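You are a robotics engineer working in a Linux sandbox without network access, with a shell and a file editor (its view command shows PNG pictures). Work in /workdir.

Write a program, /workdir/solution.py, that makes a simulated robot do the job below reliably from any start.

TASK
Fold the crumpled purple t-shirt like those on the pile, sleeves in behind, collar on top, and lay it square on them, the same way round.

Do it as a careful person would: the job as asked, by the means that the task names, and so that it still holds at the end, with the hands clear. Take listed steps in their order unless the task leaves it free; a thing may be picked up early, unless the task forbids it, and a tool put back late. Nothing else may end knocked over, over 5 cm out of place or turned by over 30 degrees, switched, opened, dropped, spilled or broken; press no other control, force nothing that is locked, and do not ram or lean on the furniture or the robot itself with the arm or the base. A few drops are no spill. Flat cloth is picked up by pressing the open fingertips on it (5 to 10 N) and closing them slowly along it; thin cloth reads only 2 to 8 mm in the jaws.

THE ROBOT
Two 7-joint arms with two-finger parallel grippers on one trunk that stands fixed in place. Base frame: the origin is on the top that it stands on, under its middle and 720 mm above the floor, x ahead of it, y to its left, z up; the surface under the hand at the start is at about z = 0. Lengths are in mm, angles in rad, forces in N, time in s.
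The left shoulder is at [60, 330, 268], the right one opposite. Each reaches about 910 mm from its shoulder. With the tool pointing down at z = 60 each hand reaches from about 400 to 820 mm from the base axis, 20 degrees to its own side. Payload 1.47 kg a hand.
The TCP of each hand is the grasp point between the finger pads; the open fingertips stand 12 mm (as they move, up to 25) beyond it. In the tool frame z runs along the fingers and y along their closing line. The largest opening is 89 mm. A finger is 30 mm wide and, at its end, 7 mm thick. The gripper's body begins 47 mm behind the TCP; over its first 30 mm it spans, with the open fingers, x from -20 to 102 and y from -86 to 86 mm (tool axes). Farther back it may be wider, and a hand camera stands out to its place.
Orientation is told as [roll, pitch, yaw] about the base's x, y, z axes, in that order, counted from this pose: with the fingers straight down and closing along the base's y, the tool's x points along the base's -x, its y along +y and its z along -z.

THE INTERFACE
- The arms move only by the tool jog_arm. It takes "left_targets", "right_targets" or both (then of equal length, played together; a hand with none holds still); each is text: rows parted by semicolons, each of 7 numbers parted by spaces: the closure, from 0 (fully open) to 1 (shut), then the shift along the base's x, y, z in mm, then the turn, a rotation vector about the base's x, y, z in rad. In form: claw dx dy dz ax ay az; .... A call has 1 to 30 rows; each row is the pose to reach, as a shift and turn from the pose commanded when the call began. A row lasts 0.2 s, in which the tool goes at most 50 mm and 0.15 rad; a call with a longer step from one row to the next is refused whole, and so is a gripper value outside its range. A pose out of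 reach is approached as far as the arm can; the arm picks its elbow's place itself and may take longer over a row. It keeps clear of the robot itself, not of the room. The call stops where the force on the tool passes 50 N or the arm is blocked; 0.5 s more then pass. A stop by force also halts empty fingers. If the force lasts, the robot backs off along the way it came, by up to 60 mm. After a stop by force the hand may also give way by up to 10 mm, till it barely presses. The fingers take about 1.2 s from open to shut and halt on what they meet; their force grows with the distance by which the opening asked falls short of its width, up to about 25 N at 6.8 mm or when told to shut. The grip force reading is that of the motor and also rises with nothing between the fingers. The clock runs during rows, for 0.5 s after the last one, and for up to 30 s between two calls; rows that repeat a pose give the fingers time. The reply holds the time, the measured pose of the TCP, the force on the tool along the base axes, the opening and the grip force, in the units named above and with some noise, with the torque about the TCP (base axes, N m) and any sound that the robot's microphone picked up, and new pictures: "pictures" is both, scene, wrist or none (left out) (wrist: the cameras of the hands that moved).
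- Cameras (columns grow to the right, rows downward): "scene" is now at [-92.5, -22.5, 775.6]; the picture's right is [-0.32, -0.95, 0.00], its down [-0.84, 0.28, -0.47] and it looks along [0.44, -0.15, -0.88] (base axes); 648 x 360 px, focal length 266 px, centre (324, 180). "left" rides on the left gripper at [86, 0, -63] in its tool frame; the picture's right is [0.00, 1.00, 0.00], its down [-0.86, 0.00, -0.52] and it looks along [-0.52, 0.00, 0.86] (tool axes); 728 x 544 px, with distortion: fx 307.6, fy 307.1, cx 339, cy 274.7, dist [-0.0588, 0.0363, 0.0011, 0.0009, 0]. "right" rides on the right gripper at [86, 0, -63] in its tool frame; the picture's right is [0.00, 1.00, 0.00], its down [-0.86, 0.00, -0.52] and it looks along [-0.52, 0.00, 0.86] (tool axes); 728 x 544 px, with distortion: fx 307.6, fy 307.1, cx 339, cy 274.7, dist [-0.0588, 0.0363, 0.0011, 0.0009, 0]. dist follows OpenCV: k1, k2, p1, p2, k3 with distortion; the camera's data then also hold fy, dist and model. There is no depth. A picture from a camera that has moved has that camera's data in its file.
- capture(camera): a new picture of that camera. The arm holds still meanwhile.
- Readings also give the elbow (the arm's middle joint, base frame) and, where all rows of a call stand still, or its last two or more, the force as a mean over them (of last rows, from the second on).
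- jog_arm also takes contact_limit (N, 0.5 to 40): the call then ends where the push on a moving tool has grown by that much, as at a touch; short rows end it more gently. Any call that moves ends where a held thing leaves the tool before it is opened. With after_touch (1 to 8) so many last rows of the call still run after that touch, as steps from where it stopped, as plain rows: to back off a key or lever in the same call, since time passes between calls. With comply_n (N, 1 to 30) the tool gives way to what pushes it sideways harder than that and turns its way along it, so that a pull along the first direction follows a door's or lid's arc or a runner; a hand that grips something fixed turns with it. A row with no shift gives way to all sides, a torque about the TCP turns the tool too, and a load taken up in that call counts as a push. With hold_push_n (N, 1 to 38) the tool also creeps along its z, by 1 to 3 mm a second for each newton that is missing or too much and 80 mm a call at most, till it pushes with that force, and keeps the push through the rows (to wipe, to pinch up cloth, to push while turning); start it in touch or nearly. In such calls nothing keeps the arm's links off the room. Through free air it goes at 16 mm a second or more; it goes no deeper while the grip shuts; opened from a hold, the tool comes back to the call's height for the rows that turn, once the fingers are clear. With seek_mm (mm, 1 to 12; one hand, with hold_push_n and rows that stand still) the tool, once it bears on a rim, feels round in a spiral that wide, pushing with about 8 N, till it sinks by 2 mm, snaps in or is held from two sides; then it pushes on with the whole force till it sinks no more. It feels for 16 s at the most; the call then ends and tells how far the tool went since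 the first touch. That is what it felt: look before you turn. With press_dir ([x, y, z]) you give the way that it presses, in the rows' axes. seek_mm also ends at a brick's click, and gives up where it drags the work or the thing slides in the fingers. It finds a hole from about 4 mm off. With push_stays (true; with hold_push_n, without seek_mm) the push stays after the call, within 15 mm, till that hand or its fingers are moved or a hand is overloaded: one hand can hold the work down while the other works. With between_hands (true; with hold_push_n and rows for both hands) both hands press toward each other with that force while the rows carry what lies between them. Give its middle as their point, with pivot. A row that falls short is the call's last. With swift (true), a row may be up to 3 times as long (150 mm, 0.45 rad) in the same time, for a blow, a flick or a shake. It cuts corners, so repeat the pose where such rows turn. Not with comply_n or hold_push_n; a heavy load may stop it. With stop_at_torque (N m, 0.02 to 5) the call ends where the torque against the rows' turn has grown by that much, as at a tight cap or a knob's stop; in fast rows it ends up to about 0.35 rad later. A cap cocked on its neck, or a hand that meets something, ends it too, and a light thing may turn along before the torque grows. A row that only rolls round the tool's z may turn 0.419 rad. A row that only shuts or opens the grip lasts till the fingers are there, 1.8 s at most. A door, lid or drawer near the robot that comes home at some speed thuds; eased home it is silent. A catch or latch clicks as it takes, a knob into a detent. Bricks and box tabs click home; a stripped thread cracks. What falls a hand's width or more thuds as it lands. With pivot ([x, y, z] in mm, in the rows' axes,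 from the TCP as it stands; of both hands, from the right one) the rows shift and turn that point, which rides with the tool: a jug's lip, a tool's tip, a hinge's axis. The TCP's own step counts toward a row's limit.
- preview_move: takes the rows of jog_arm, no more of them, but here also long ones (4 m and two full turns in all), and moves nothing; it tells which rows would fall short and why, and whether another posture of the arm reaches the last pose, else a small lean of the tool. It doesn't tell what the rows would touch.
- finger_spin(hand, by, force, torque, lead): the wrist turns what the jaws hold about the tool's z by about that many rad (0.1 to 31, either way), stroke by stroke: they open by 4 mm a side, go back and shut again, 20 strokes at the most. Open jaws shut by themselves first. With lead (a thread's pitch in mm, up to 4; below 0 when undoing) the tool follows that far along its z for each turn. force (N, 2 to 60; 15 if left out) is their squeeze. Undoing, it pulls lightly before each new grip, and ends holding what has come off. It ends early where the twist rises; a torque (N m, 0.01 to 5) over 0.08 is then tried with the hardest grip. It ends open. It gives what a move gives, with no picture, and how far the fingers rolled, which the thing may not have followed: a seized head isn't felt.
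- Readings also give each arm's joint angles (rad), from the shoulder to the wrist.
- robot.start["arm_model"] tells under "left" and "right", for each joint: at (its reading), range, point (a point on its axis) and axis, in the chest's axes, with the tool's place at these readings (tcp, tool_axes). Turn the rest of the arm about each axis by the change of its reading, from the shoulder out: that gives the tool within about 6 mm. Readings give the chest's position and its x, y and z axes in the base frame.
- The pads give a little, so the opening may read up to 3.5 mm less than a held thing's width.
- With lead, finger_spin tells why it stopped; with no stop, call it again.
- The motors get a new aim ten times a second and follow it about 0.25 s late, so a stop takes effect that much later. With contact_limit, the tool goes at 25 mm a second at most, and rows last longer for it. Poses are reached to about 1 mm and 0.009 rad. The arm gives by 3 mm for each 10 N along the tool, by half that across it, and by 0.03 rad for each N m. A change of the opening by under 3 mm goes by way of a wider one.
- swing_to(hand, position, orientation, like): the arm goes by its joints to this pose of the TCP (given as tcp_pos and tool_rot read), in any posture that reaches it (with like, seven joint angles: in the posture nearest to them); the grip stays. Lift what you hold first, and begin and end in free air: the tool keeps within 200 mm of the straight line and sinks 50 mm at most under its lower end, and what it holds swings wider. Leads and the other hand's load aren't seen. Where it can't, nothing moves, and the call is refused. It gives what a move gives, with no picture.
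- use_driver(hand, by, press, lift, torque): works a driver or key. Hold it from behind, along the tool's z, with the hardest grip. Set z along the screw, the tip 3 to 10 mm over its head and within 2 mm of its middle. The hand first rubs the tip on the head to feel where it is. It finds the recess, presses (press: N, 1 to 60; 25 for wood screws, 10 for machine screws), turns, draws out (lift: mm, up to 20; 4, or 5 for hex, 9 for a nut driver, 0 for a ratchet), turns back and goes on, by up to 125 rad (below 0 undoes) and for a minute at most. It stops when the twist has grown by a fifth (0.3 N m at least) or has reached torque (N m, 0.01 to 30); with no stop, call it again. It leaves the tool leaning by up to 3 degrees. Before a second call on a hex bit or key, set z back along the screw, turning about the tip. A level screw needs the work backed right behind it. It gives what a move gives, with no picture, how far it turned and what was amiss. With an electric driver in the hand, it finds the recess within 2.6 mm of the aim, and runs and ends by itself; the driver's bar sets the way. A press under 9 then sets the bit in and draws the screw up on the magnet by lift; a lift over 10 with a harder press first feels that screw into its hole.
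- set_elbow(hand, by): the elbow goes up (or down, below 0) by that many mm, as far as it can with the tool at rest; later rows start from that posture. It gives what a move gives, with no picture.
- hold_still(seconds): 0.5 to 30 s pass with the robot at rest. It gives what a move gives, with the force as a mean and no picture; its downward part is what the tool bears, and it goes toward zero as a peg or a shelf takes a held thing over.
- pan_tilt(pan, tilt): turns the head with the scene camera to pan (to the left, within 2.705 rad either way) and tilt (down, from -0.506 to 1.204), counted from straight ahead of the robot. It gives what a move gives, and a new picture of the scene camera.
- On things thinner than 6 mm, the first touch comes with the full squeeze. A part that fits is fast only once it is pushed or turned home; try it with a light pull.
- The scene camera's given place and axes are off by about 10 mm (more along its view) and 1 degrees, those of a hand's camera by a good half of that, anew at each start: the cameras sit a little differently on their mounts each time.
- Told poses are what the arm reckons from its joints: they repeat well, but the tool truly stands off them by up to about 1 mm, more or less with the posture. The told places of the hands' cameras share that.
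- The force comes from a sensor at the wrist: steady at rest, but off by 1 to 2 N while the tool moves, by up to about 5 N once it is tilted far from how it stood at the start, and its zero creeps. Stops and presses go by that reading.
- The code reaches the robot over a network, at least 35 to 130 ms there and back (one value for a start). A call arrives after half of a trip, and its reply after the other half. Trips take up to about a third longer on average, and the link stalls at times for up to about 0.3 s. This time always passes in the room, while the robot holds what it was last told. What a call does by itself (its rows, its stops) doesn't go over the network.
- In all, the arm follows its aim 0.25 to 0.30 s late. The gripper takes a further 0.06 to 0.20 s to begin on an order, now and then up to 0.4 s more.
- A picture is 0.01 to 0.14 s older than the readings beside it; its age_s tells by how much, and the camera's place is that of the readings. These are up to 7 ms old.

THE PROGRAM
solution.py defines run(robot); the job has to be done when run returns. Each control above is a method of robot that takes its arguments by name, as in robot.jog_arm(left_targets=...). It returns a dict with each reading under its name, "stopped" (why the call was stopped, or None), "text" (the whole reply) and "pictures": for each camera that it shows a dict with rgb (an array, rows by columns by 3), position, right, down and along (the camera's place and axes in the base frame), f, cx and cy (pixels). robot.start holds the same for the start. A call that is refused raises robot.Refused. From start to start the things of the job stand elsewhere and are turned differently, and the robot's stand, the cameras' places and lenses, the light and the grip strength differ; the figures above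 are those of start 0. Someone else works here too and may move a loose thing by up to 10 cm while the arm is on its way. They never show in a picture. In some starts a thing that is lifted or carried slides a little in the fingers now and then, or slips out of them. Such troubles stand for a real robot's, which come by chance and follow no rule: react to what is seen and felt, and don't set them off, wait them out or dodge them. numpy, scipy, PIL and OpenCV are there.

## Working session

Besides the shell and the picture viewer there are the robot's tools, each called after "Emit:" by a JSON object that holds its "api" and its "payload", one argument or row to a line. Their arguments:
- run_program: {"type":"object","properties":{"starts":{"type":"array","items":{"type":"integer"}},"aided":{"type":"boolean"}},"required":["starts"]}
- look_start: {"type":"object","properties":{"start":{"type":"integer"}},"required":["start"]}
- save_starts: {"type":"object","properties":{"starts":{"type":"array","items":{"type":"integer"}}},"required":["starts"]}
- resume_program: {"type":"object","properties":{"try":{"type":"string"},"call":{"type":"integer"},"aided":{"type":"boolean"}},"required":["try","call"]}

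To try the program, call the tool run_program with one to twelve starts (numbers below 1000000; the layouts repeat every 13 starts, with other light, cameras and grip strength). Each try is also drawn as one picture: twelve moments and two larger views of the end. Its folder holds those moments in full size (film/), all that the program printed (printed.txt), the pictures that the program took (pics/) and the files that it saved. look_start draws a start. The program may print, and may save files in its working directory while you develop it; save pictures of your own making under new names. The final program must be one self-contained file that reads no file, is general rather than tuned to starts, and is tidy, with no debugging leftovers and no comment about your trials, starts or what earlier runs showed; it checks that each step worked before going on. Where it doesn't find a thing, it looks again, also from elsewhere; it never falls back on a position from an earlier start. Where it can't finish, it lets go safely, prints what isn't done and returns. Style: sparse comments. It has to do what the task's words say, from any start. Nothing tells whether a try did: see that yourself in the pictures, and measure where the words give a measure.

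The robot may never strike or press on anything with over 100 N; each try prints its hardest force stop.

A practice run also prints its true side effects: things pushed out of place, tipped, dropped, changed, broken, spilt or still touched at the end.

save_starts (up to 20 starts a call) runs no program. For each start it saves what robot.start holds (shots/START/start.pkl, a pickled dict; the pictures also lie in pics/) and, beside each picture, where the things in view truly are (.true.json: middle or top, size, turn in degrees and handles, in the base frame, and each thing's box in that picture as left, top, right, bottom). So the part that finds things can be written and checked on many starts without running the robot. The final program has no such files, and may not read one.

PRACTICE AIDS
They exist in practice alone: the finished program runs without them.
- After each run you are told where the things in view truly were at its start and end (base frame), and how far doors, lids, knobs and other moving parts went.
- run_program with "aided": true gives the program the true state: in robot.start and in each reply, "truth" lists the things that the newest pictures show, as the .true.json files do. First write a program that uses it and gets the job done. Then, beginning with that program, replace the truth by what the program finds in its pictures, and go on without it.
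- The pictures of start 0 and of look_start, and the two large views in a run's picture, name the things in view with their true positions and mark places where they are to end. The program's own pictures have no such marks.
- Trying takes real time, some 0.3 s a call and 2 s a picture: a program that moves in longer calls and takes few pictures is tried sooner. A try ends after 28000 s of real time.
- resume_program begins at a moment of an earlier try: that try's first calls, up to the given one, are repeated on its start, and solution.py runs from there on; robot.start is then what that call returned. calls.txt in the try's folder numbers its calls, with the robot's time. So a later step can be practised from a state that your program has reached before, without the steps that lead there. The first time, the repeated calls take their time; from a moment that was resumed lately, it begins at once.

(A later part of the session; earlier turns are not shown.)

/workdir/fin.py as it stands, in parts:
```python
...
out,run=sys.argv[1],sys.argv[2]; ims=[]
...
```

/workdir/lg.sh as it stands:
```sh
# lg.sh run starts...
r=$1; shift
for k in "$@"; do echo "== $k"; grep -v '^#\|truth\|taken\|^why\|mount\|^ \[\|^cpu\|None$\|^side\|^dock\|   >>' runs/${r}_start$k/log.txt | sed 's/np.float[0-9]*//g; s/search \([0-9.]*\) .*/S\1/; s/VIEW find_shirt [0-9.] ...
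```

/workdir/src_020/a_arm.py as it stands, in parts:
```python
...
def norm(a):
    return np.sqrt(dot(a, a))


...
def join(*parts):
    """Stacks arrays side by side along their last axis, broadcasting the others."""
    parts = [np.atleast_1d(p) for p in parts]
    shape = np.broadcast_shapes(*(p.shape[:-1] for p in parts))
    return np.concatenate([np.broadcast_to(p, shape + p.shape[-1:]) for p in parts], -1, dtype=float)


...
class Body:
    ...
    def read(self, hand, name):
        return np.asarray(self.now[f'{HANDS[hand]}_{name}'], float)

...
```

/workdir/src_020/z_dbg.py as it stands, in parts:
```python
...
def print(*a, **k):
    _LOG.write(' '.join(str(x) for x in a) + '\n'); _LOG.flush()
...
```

View /workdir/v/a.png

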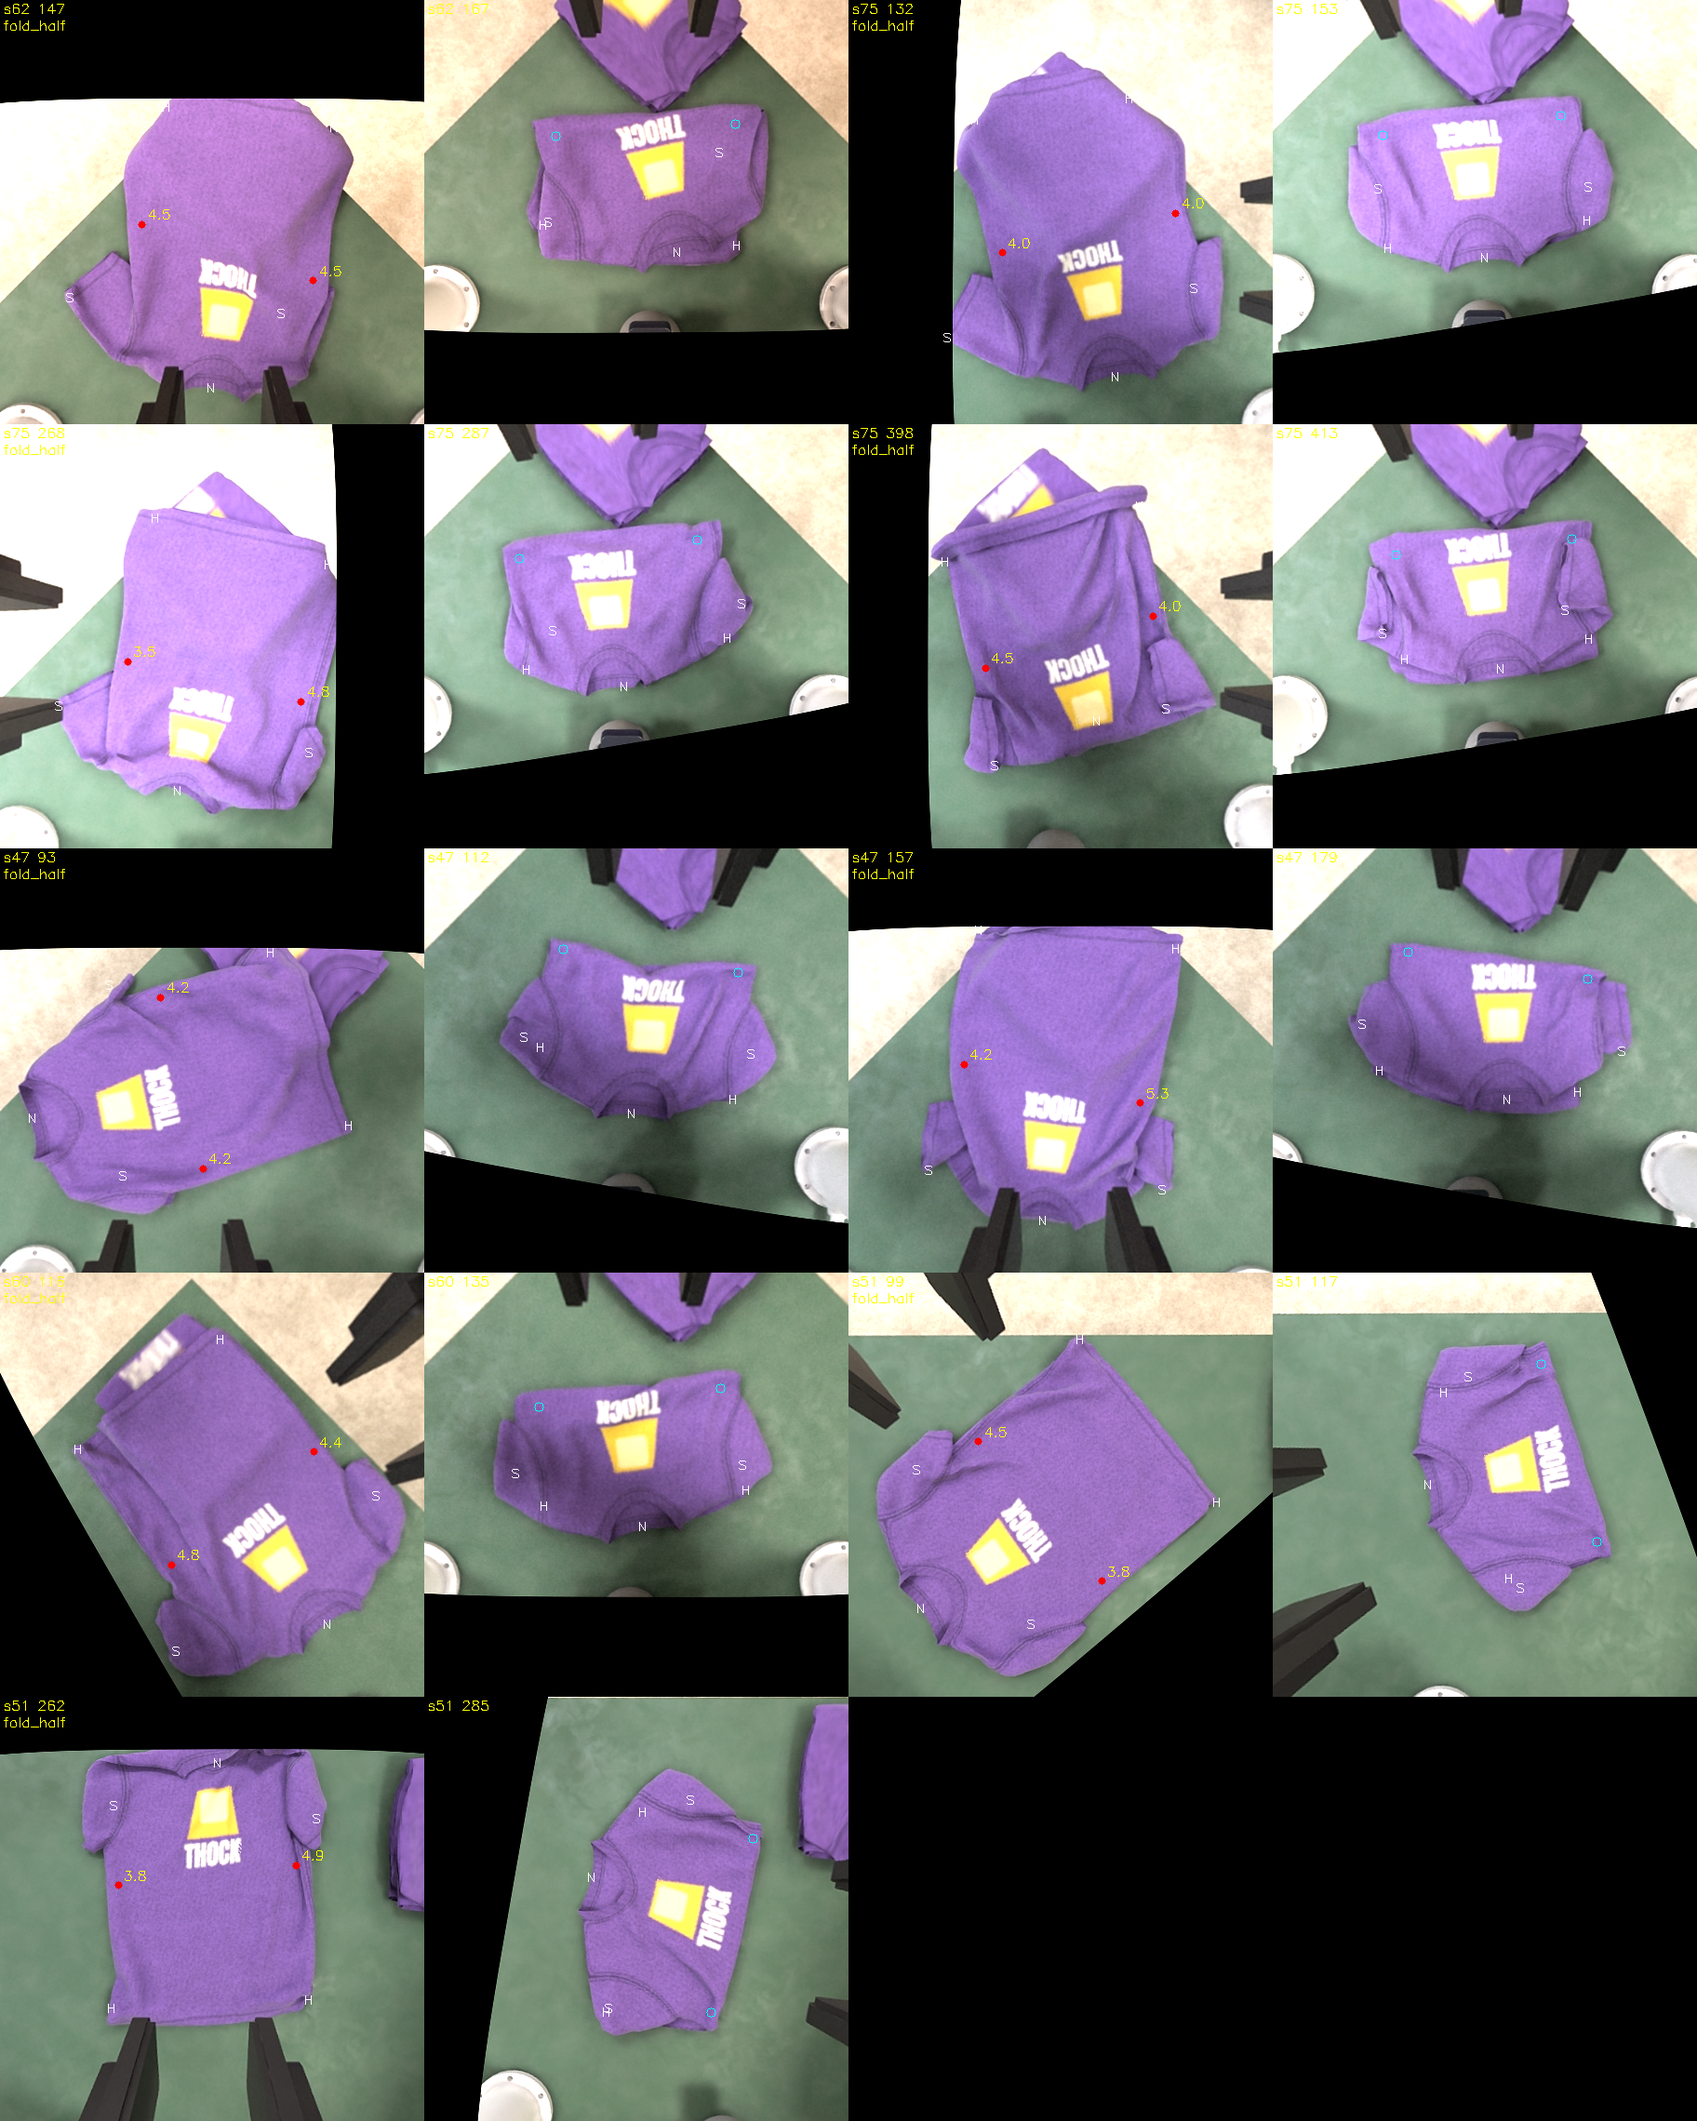

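View /workdir/v/b.png

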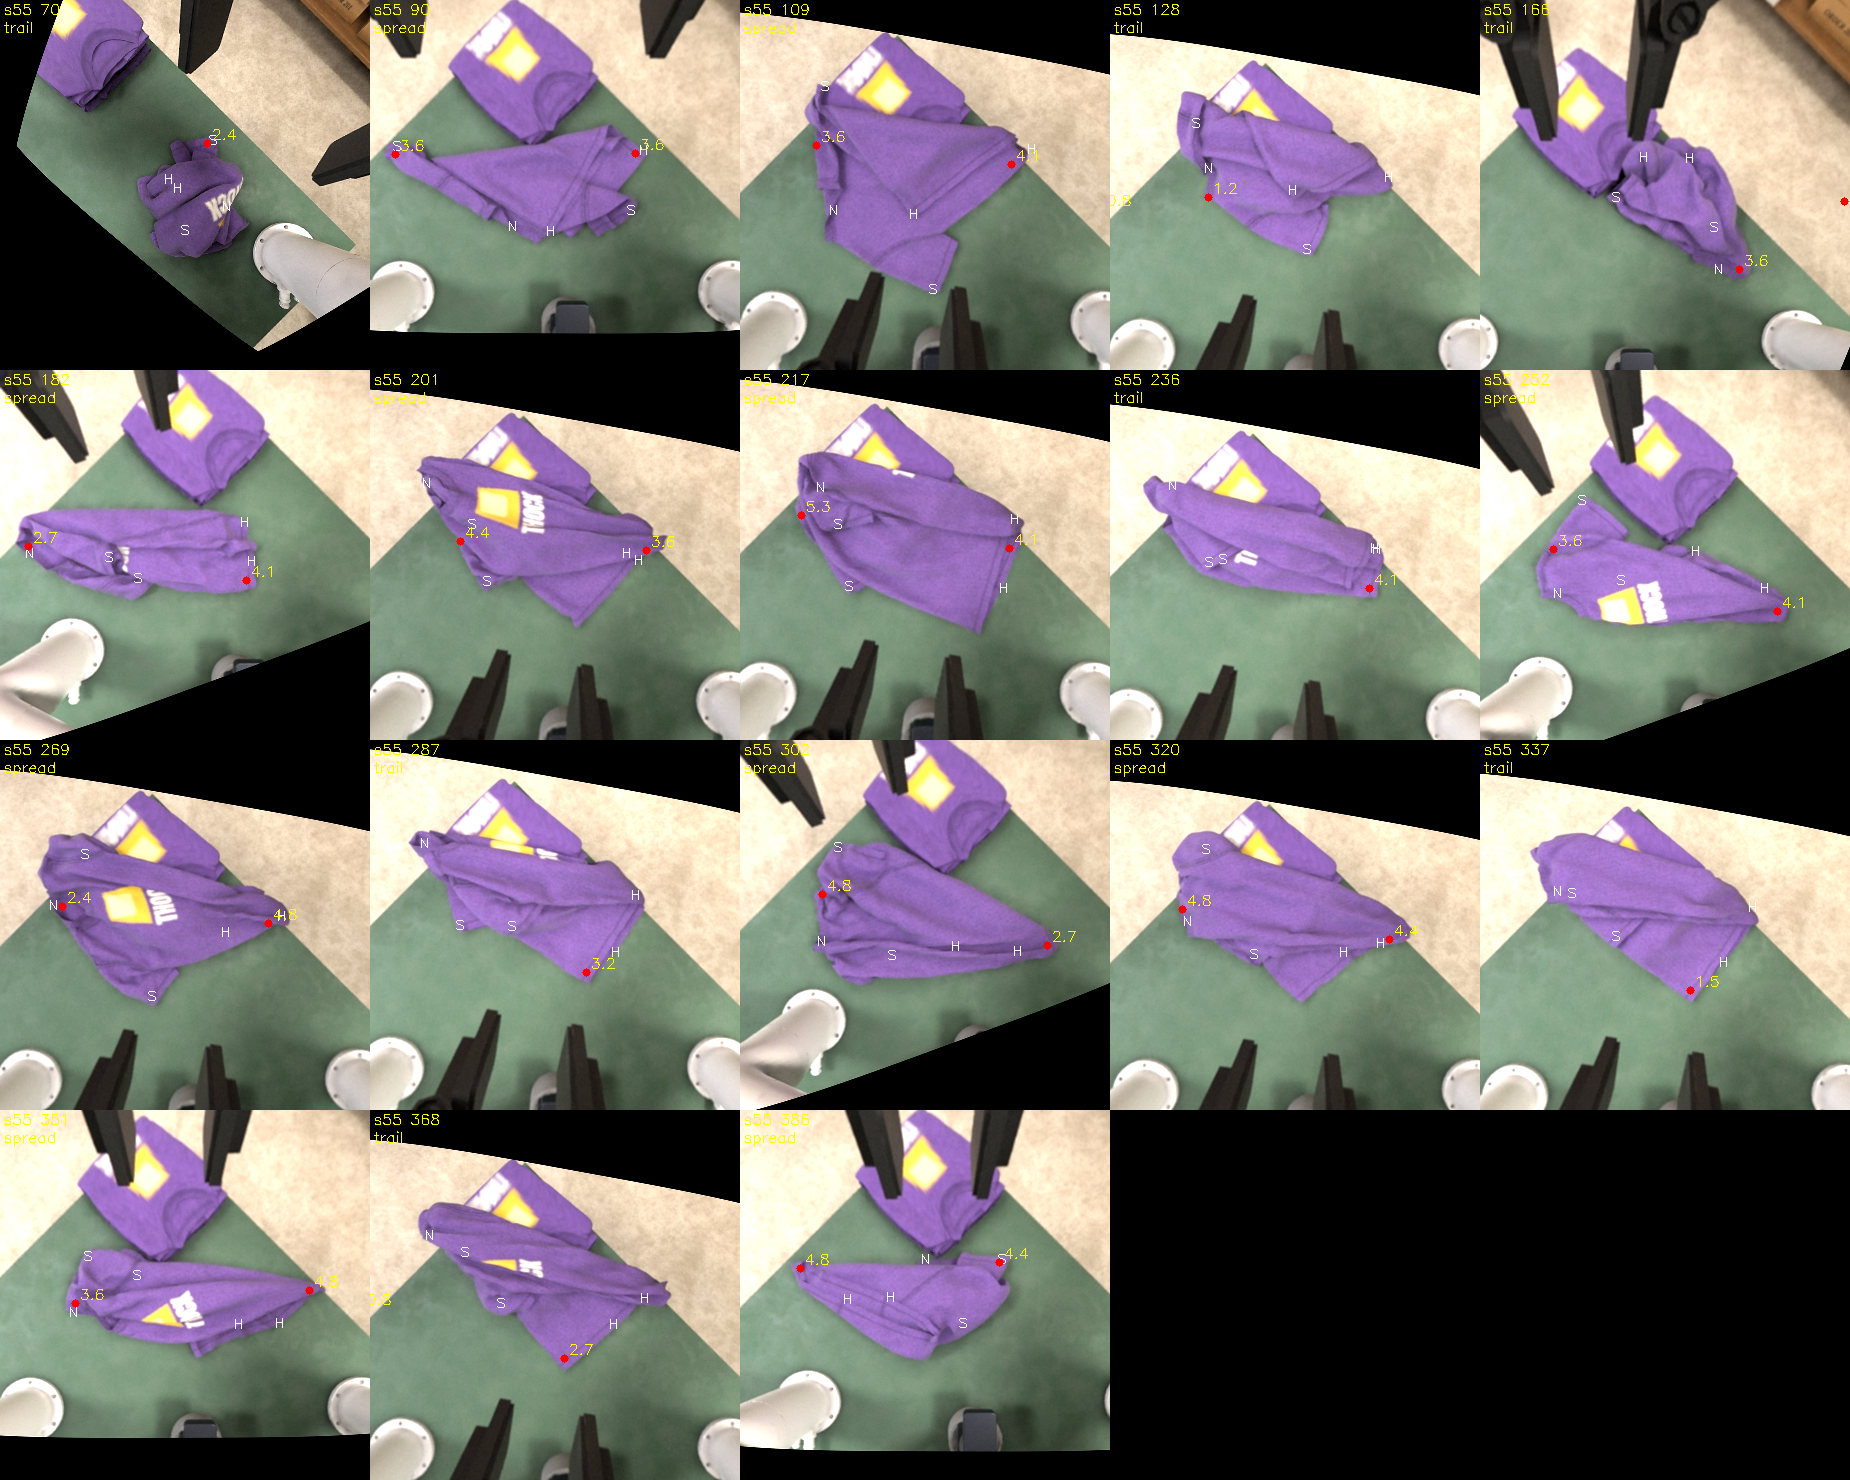

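```bash
cd /workdir && python fin.py v/a.png 021 60,51,47 ; sh lg.sh 021 60 | sed -n 8p | cut -c1-50; grep -v "taken\|truth pile\|swing_to\|^why\|^half\|^face" runs/021_start60/log.txt | sed 's/q3=[^ ]* q7=[^ ]*//g' | awk '/DID fold_half/{f=1} f' | head -60 | cut -c1-230
cat > spans.py <<'E'
import glob,re,sys,numpy as np
for d in sorted(glob.glob('runs/0*_start*')):
    if d[5:8] not in sys.argv[1:]: continue
    L=open(d+'/log.txt').read().split('\n'); out=[]; js=[]; t=None
    for l in L:
        if l.startswith('   truth {'): t=eval(l[9:])
        if l.startswith('VIEW'): js=[]; t0=t
        if 'jog_arm' in l: js.append(np.array([eval(a) for a in re.findall(r'[LR] (\[.*?\]) g',l)]))
        if l.startswith('DID'):
            k=l.split()[1]
            if k=='spread':
                C=np.array(t0['own_corners']+[t0['neck']])[:,:2]; D=np.linalg.norm(js[1][:,None,:2]-C,axis=2)
                out.append('sp(%s %d>%d)'%(''.join('HHSSN'[x.argmin()] if x.min()<60 else 'hhssn'[x.argmin()] for x in D),np.linalg.norm(js[1][0]-js[1][1]),np.linalg.norm(js[-3][0]-js[-3][1])))
            elif k=='trail':
                C=np.array(t0['own_corners']+[t0['neck']])[:,:2]; j=js[1]; x=np.linalg.norm(j[j[:,2].argmin(),:2]-C,axis=1)
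                out.append('tr(%s)'%('HHSSN'[x.argmin()] if x.min()<60 else 'hhssn'[x.argmin()]))
            else: out.append(k.upper()[:6])
    print(d[5:],' '.join(out))
E
python spans.py 019 020 021
```

```text
13
V 278.5 1|half -242.26 7.30 0.79 -0.01 -154.72 180
DID fold_half 207.8 237.0 
   truth {'own_corners': [[200.0, -180.0, 6.0], [175.0, 135.0, 3.0], [227.0, 178.0, 1.0], [239.0, -176.0, 2.0]], 'neck': [144.0, -20.0, 15.0], 'lies_open': 0.47, 'top_z': 30.0, 'corners': [[195.0, 206.0, 4.0], [231.0, -217.0, 10.0
VIEW find_shirt 237.0 245.4 1
   truth {'own_corners': [[200.0, -180.0, 6.0], [175.0, 135.0, 3.0], [227.0, 178.0, 1.0], [239.0, -176.0, 2.0]], 'neck': [144.0, -20.0, 15.0], 'lies_open': 0.47, 'top_z': 30.0, 'corners': [[195.0, 206.0, 4.0], [231.0, -217.0, 10.0
side -48.0 [21.01 11.56 21.03 10.64  4.33 11.17  6.3  11.2  20.27  9.47 20.57  9.85  1.08 10.57  1.33 10.48]
   truth {'own_corners': [[200.0, -180.0, 6.0], [175.0, 135.0, 3.0], [227.0, 178.0, 1.0], [239.0, -176.0, 2.0]], 'neck': [144.0, -20.0, 15.0], 'lies_open': 0.47, 'top_z': 30.0, 'corners': [[195.0, 206.0, 4.0], [231.0, -217.0, 10.0
#115 jog_arm real 5 t=259.8 L [365.5, -102.8, 29.5] g53.7 F[-0.8, 0.3, 1.1]  R [185.6, -120.5, 29.9] g53.7 F[0.5, -0.7, 3.0]  
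#116 jog_arm real 43 t=263.4 L [366.5, -103.1, 30.6] g5.9 F[-0.5, -0.3, 5.5]  R [185.8, -119.5, 31.2] g4.4 F[0.3, -0.3, 7.1]  
a pinch caught too little cloth
#117 jog_arm real 19 t=265.2 L [366.7, -103.2, 30.8] g31.2 F[-0.6, 0.5, 2.5]  R [185.8, -119.5, 31.2] g4.4 F[0.2, -0.4, 7.0]  
#118 jog_arm real 16 t=266.9 L [365.5, -101.6, 190.8] g31.2 F[-0.5, 0.4, -0.2]  R [185.8, -119.5, 31.2] g4.4 F[0.4, -0.3, 7.3]  
#119 jog_arm real 16 t=269.0 L [364.9, -102.6, 191.0] g31.2 F[-0.6, 0.3, 0.4]  R [185.7, -118.7, 32.5] g31.2 F[-0.5, -1.1, 0.9]  
#120 jog_arm real 7 t=270.6 L [364.9, -102.7, 191.0] g31.2 F[-0.6, 0.3, 0.5]  R [185.1, -122.0, 191.2] g31.7 F[-0.6, -0.6, 0.0]  
   truth {'own_corners': [[198.0, -172.0, 10.0], [174.0, 124.0, 5.0], [228.0, 178.0, 1.0], [237.0, -165.0, 2.0]], 'neck': [145.0, -35.0, 14.0], 'lies_open': 0.46, 'top_z': 35.0, 'corners': [[191.0, 194.0, 8.0], [223.0, -202.0, 10.
VIEW find_shirt 270.6 278.5 1
   truth {'own_corners': [[198.0, -172.0, 10.0], [174.0, 124.0, 5.0], [228.0, 178.0, 1.0], [237.0, -165.0, 2.0]], 'neck': [145.0, -35.0, 14.0], 'lies_open': 0.46, 'top_z': 35.0, 'corners': [[191.0, 194.0, 8.0], [223.0, -202.0, 10.
side -65.61588184561145 [21.35 11.86 21.55 11.4   2.45 11.68  4.02 11.73 20.2   9.59 20.58 10.26  1.36 11.6   2.37 11.58]
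   truth {'own_corners': [[198.0, -172.0, 10.0], [174.0, 124.0, 5.0], [228.0, 178.0, 1.0], [237.0, -165.0, 2.0]], 'neck': [145.0, -35.0, 14.0], 'lies_open': 0.46, 'top_z': 35.0, 'corners': [[191.0, 194.0, 8.0], [223.0, -202.0, 10.
#135 jog_arm real 6 t=295.4 L [372.1, -118.6, 29.4] g53.2 F[-0.2, -0.2, 0.4]  R [206.7, -135.4, 31.1] g53.9 F[0.1, -0.1, 5.0]  
#136 jog_arm real 37 t=298.2 L [372.6, -119.6, 30.1] g7.9 F[-1.7, 1.3, 7.3]  R [206.7, -135.3, 33.7] g7.3 F[0.8, -1.0, 6.3]  
#137 jog_arm real 82 t=304.7 L [657.7, -16.9, 456.1] g7.7 F[1.2, 0.3, 0.3]  R [552.1, -146.0, 462.7] g6.8 F[-0.6, 0.1, -0.5]  
#138 jog_arm real 70 t=309.9 L [695.4, -51.7, 79.0] g7.3 F[0.3, 0.5, 0.7]  R [584.4, -174.0, 80.7] g6.8 F[-1.5, 1.1, 2.8]  
#139 jog_arm real 17 t=311.3 L [695.4, -51.5, 79.6] g31.2 F[0.7, 0.1, 0.6]  R [583.5, -174.5, 80.8] g30.8 F[-0.6, 0.1, 0.4]  
#140 jog_arm real 17 t=313.6 L [695.4, -50.8, 191.0] g31.2 F[0.7, 0.0, 0.3]  R [584.0, -175.0, 193.3] g30.8 F[-0.4, 0.0, -0.2]  
DID fold_sides 278.5 313.6 
   truth {'own_corners': [[579.0, -186.0, 43.0], [539.0, -106.0, 43.0], [596.0, -85.0, 42.0], [601.0, -149.0, 52.0]], 'neck': [483.0, -125.0, 46.0], 'lies_open': 0.28, 'top_z': 84.0, 'corners': [[433.0, -50.0, 44.0], [576.0, -199.
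inspect [-118.53 -151.12] [104.81 116.26] [[0.2, 0.02, 0.46], [0.44, 0.12, 0.27], [1.25, 1.79, 0.91], [0.13, 0.49, 0.08]] [np.float64(0.6648949413537102)]
the shirt does not lie neatly on the pile
search 0.28 ground 0.06 [ 309. -163.] -91 [-1.48  0.    0.  ]
search 0.23 ground 0.06 [344.  59.] 85 [1.67 0.   0.  ]
   truth {'own_corners': [[579.0, -186.0, 43.0], [539.0, -106.0, 43.0], [596.0, -85.0, 42.0], [601.0, -149.0, 52.0]], 'neck': [483.0, -125.0, 46.0], 'lies_open': 0.28, 'top_z': 84.0, 'corners': [[433.0, -50.0, 44.0], [576.0, -199.
#149 jog_arm real 6 t=330.8 L [340.0, 430.2, 524.9] g31.2 F[-0.6, 0.1, 0.0]  R [448.9, -74.6, 78.7] g44.9 F[-0.1, -0.3, 0.5]  
#150 jog_arm real 19 t=333.0 L [340.0, 430.2, 524.9] g31.2 F[-0.3, 0.0, -0.2]  R [448.7, -75.0, 72.1] g0.0 F[-0.1, 0.0, 0.9]  
a pinch caught too little cloth
#151 jog_arm real 11 t=334.4 L [340.0, 430.2, 524.9] g31.2 F[-0.4, 0.1, -0.2]  R [448.5, -75.0, 72.3] g30.8 F[-0.8, 0.2, 1.4]  
#152 jog_arm real 8 t=336.0 L [340.1, 430.2, 524.9] g31.2 F[-0.3, 0.0, -0.3]  R [448.0, -74.3, 194.9] g30.8 F[0.0, -0.2, 0.2]  
   truth {'own_corners': [[579.0, -186.0, 43.0], [539.0, -105.0, 43.0], [596.0, -85.0, 42.0], [601.0, -149.0, 52.0]], 'neck': [484.0, -124.0, 47.0], 'lies_open': 0.27, 'top_z': 83.0, 'corners': [[434.0, -48.0, 48.0], [576.0, -199.
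inspect [-118.53 -152.51] [104.73 114.86] [[0.26, 0.23, 0.45], [0.44, 0.13, 0.27], [1.31, 1.84, 0.98], [0.14, 0.49, 0.11]] [np.float64(0.6936221403011097)]
the shirt does not lie neatly on the pile
search 0.28 ground 0.06 [ 317. -177.] -91 [-1.47  0.    0.  ]
search 0.25 ground 0.08 [276.  95.] 95 [1.67 0.   0.  ]
   truth {'own_corners': [[579.0, -186.0, 43.0], [539.0, -105.0, 43.0], [596.0, -85.0, 42.0], [601.0, -149.0, 52.0]], 'neck': [484.0, -124.0, 47.0], 'lies_open': 0.27, 'top_z': 83.0, 'corners': [[434.0, -48.0, 48.0], [576.0, -199.
#159 jog_arm real 4 t=349.5 L [340.2, 430.7, 524.7] g31.2 F[-0.5, 0.2, -0.2]  R [448.5, -74.5, 78.5] g44.0 F[-0.4, 0.1, 0.4]  
#160 jog_arm real 18 t=351.7 L [340.2, 430.7, 524.7] g31.2 F[-0.4, 0.2, -0.2]  R [448.0, -74.2, 74.6] g0.0 F[0.1, 0.0, 0.5]  
a pinch caught too little cloth
#161 jog_arm real 11 t=353.1 L [340.2, 430.7, 524.7] g31.2 F[-0.2, 0.4, -0.2]  R [448.0, -74.2, 74.6] g30.8 F[-0.1, -0.2, 0.6]  
#162 jog_arm real 8 t=354.7 L [340.2, 430.7, 524.7] g31.2 F[-0.3, 0.2, -0.2]  R [448.0, -74.2, 195.1] g30.8 F[-0.1, 0.1, 0.0]  
   truth {'own_corners': [[579.0, -186.0, 43.0], [539.0, -105.0, 43.0], [596.0, -85.0, 42.0], [601.0, -149.0, 52.0]], 'neck': [484.0, -124.0, 46.0], 'lies_open': 0.28, 'top_z': 83.0, 'corners': [[434.0, -47.0, 47.0], [576.0, -199.
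inspect [-118.53 -152.51] [106.09 114.86] [[0.26, 0.02, 0.49], [0.44, 0.13, 0.27], [1.31, 1.84, 0.96], [0.08, 0.49, 0.09]] [np.float64(0.6996952263814669)]
the shirt does not lie neatly on the pile
search 0.28 ground 0.06 [ 317. -179.] -91 [-1.47  0.    0.  ]
search 0.24 ground 0.07 [298.  80.] 92 [1.67 0.   0.  ]
   truth {'own_corners': [[579.0, -186.0, 43.0], [539.0, -105.0, 43.0], [596.0, -85.0, 42.0], [601.0, -149.0, 52.0]], 'neck': [484.0, -124.0, 46.0], 'lies_open': 0.28, 'top_z': 83.0, 'corners': [[434.0, -47.0, 47.0], [576.0, -199.
#169 jog_arm real 5 t=368.4 L [339.6, 429.8, 524.1] g31.2 F[-0.2, 0.3, -0.3]  R [448.1, -74.8, 79.5] g44.9 F[0.0, -0.1, 0.1]  
#170 jog_arm real 17 t=370.8 L [339.7, 429.8, 524.1] g31.2 F[-0.4, 0.1, -0.2]  R [448.4, -74.9, 74.6] g0.0 F[0.0, 0.0, 0.5]  
a pinch caught too little cloth
#171 jog_arm real 9 t=372.2 L [339.7, 429.8, 524.1] g31.2 F[-0.6, 0.2, -0.1]  R [448.4, -74.9, 74.7] g30.8 F[-0.3, -0.4, 0.7]  
#172 jog_arm real 6 t=373.8 L [339.7, 429.8, 524.1] g31.2 F[-0.4, 0.1, -0.2]  R [448.8, -75.1, 195.3] g30.8 F[0.3, -0.3, 0.1]  
   truth {'own_corners': [[579.0, -186.0, 43.0], [539.0, -105.0, 43.0], [596.0, -85.0, 42.0], [601.0, -149.0, 52.0]], 'neck': [484.0, -124.0, 46.0], 'lies_open': 0.28, 'top_z': 83.0, 'corners': [[434.0, -47.0, 47.0], [576.0, -199.
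inspect [-118.57 -152.51] [105.97 114.86] [[0.26, 0.13, 0.44], [0.44, 0.12, 0.26], [1.31, 1.84, 0.9], [0.08, 0.54, 0.1]] [np.float64(0.7022574739781251)]
019_start10 MAKE_R tr(S) sp(HS 517>543) tr(h) sp(hS 396>426) sp(SS 438>466) tr(s) sp(sH 425>452) tr(s)
019_start13 tr(S) sp(SS 486>498) sp(SH 521>548) tr(h) sp(hS 406>457) sp(hN 458>490) tr(S) sp(SS 504>513) sp(SH 516>545) FLATTE FOLD_H
019_start15 tr(S) sp(SH 495>522) FLATTE FOLD_H FLATTE FLATTE sp(SS 395>406) FOLD_H FOLD_S
019_start16 MAKE_R tr(S) sp(SS 473>500) tr(s) sp(SS 407>436) FLATTE tr(S) sp(SH 484>491)
019_start17 tr(S) sp(SS 474>503) FLATTE FOLD_H FOLD_S
019_start18 tr(S) sp(HS 502>531) FLATTE FOLD_H tr(s) tr(H) tr(h) sp(hS 445>495) sp(SS 444>473) tr(h)
019_start19 tr(S) sp(SS 488>518) FLATTE FOLD_H FOLD_S
019_start20 tr(S) sp(SS 477>504) FLATTE FOLD_H FOLD_S
019_start21 tr(S) sp(HS 497>525) FOLD_H FOLD_S tr(s) tr(H) sp(Nh 426>455) sp(nh 440>468) tr(n) sp(nh 437>484)
019_start23 MAKE_R tr(S) sp(SS 470>497) sp(HS 458>505) tr(S) sp(SH 482>508) tr(H) sp(HS 528>545) sp(SS 446>474) tr(s)
019_start24 tr(S) sp(SS 489>516) FLATTE FOLD_H FOLD_S
019_start3 MAKE_R tr(S) sp(SS 467>475) FLATTE FOLD_H FOLD_S
020_start155 tr(S) sp(HS 516>543) FLATTE sp(sH 458>490) tr(H) sp(HS 469>516) sp(HS 484>512) tr(H) sp(HS 483>510) sp(SS 477>506) FOLD_H FOLD_S
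020_start22 tr(S) sp(SS 487>511) FOLD_H FOLD_S
020_start26 tr(S) sp(SS 480>510) FLATTE FOLD_H sp(SS 407>417) FOLD_H FOLD_S
020_start27 tr(S) sp(SS 477>526) FLATTE FOLD_H FOLD_S
020_start29 MAKE_R tr(S) FLATTE sp(SS 347>361) FOLD_H sp(Ss 410>420) FOLD_H tr(H) sp(SH 462>490) FLATTE sp(NH 360>406) tr(H) sp(NH 449>458) sp(sH 441>490)
020_start31 tr(S) sp(HS 505>511) FLATTE FOLD_H FOLD_S
020_start32 tr(S) sp(sS 412>423) FLATTE FOLD_H FOLD_S
020_start34 tr(S) sp(HS 498>505) FLATTE FOLD_H FOLD_S tr(H) sp(nH 468>475) tr(S) sp(SH 518>543) FLATTE FOLD_H FOLD_S tr(h) sp(nH 481>510) tr(N) sp(NH 486>493)
020_start36 MAKE_R tr(S) sp(HS 498>526) FLATTE FOLD_H FLATTE FLATTE sp(sS 361>372) tr(H) sp(HS 450>498) sp(Ss 375>404) tr(H) sp(Hs 477>505) sp(hS 389>419)
020_start37 tr(S) sp(SH 490>493) FLATTE sp(SH 433>502) FLATTE tr(H) sp(SH 508>533) FLATTE FLATTE FOLD_H FOLD_S
020_start42 MAKE_R tr(S) sp(SS 475>503) sp(HS 452>498) FLATTE tr(S) sp(SS 482>489) sp(HS 456>487) tr(S) sp(SH 481>507) FLATTE FOLD_H FOLD_S
020_start49 MAKE_R tr(S) sp(HS 505>532) FLATTE FOLD_H FOLD_S
021_start39 tr(S) sp(SS 485>515) FLATTE FOLD_H FOLD_S
021_start40 tr(S) sp(SS 474>504) FLATTE FOLD_H FOLD_S
021_start44 tr(S) sp(HS 524>545) FLATTE FOLD_H FOLD_S
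021_start46 tr(S) sp(SH 481>509) FLATTE FOLD_H FOLD_S
021_start47 tr(S) sp(HS 497>505) FLATTE FOLD_H sp(SS 392>401) FLATTE FOLD_H FOLD_S
021_start50 tr(S) sp(SS 491>514) FOLD_H FOLD_S
021_start51 tr(S) sp(HS 512>539) FLATTE FOLD_H FOLD_S tr(s) sp(Hn 460>489) sp(Hn 450>457) tr(H) sp(HS 491>538) FLATTE FOLD_H FOLD_S
021_start55 MAKE_R tr(S) sp(SH 480>509) sp(sH 393>422) tr(N) tr(N) sp(NH 440>470) sp(SH 371>382) sp(nH 420>470) tr(h) sp(nH 465>474) sp(NH 413>462) tr(h) sp(nh 460>487) sp(NH 418>429) tr(h) sp(Nh 468>496) tr(h) sp(hS 398>427)
021_start60 tr(S) sp(HS 493>519) FLATTE FOLD_H FOLD_S tr(s) tr(S) sp(HS 495>522) FLATTE sp(nH 389>478) sp(SH 460>487) tr(H) sp(SH 530>543)
021_start62 MAKE_R tr(S) sp(HS 500>528) FLATTE FLATTE FOLD_H sp(Ss 363>377) tr(H) sp(sH 512>517) tr(N) sp(Nh 384>434) tr(S) FLATTE sp(NH 377>488) tr(H) sp(SH 484>531) tr(N)
021_start68 MAKE_R tr(S) sp(SS 456>485) FLATTE FOLD_H FOLD_S
021_start75 MAKE_R tr(S) sp(HS 508>538) FLATTE FOLD_H sp(Ss 374>387) sp(HS 367>458) tr(S) FLATTE FLATTE FLATTE FOLD_H sp(HS 353>388) sp(HS 379>449) tr(S) sp(SS 466>495) FLATTE FLATTE FOLD_H sp(SH 358>392)
```

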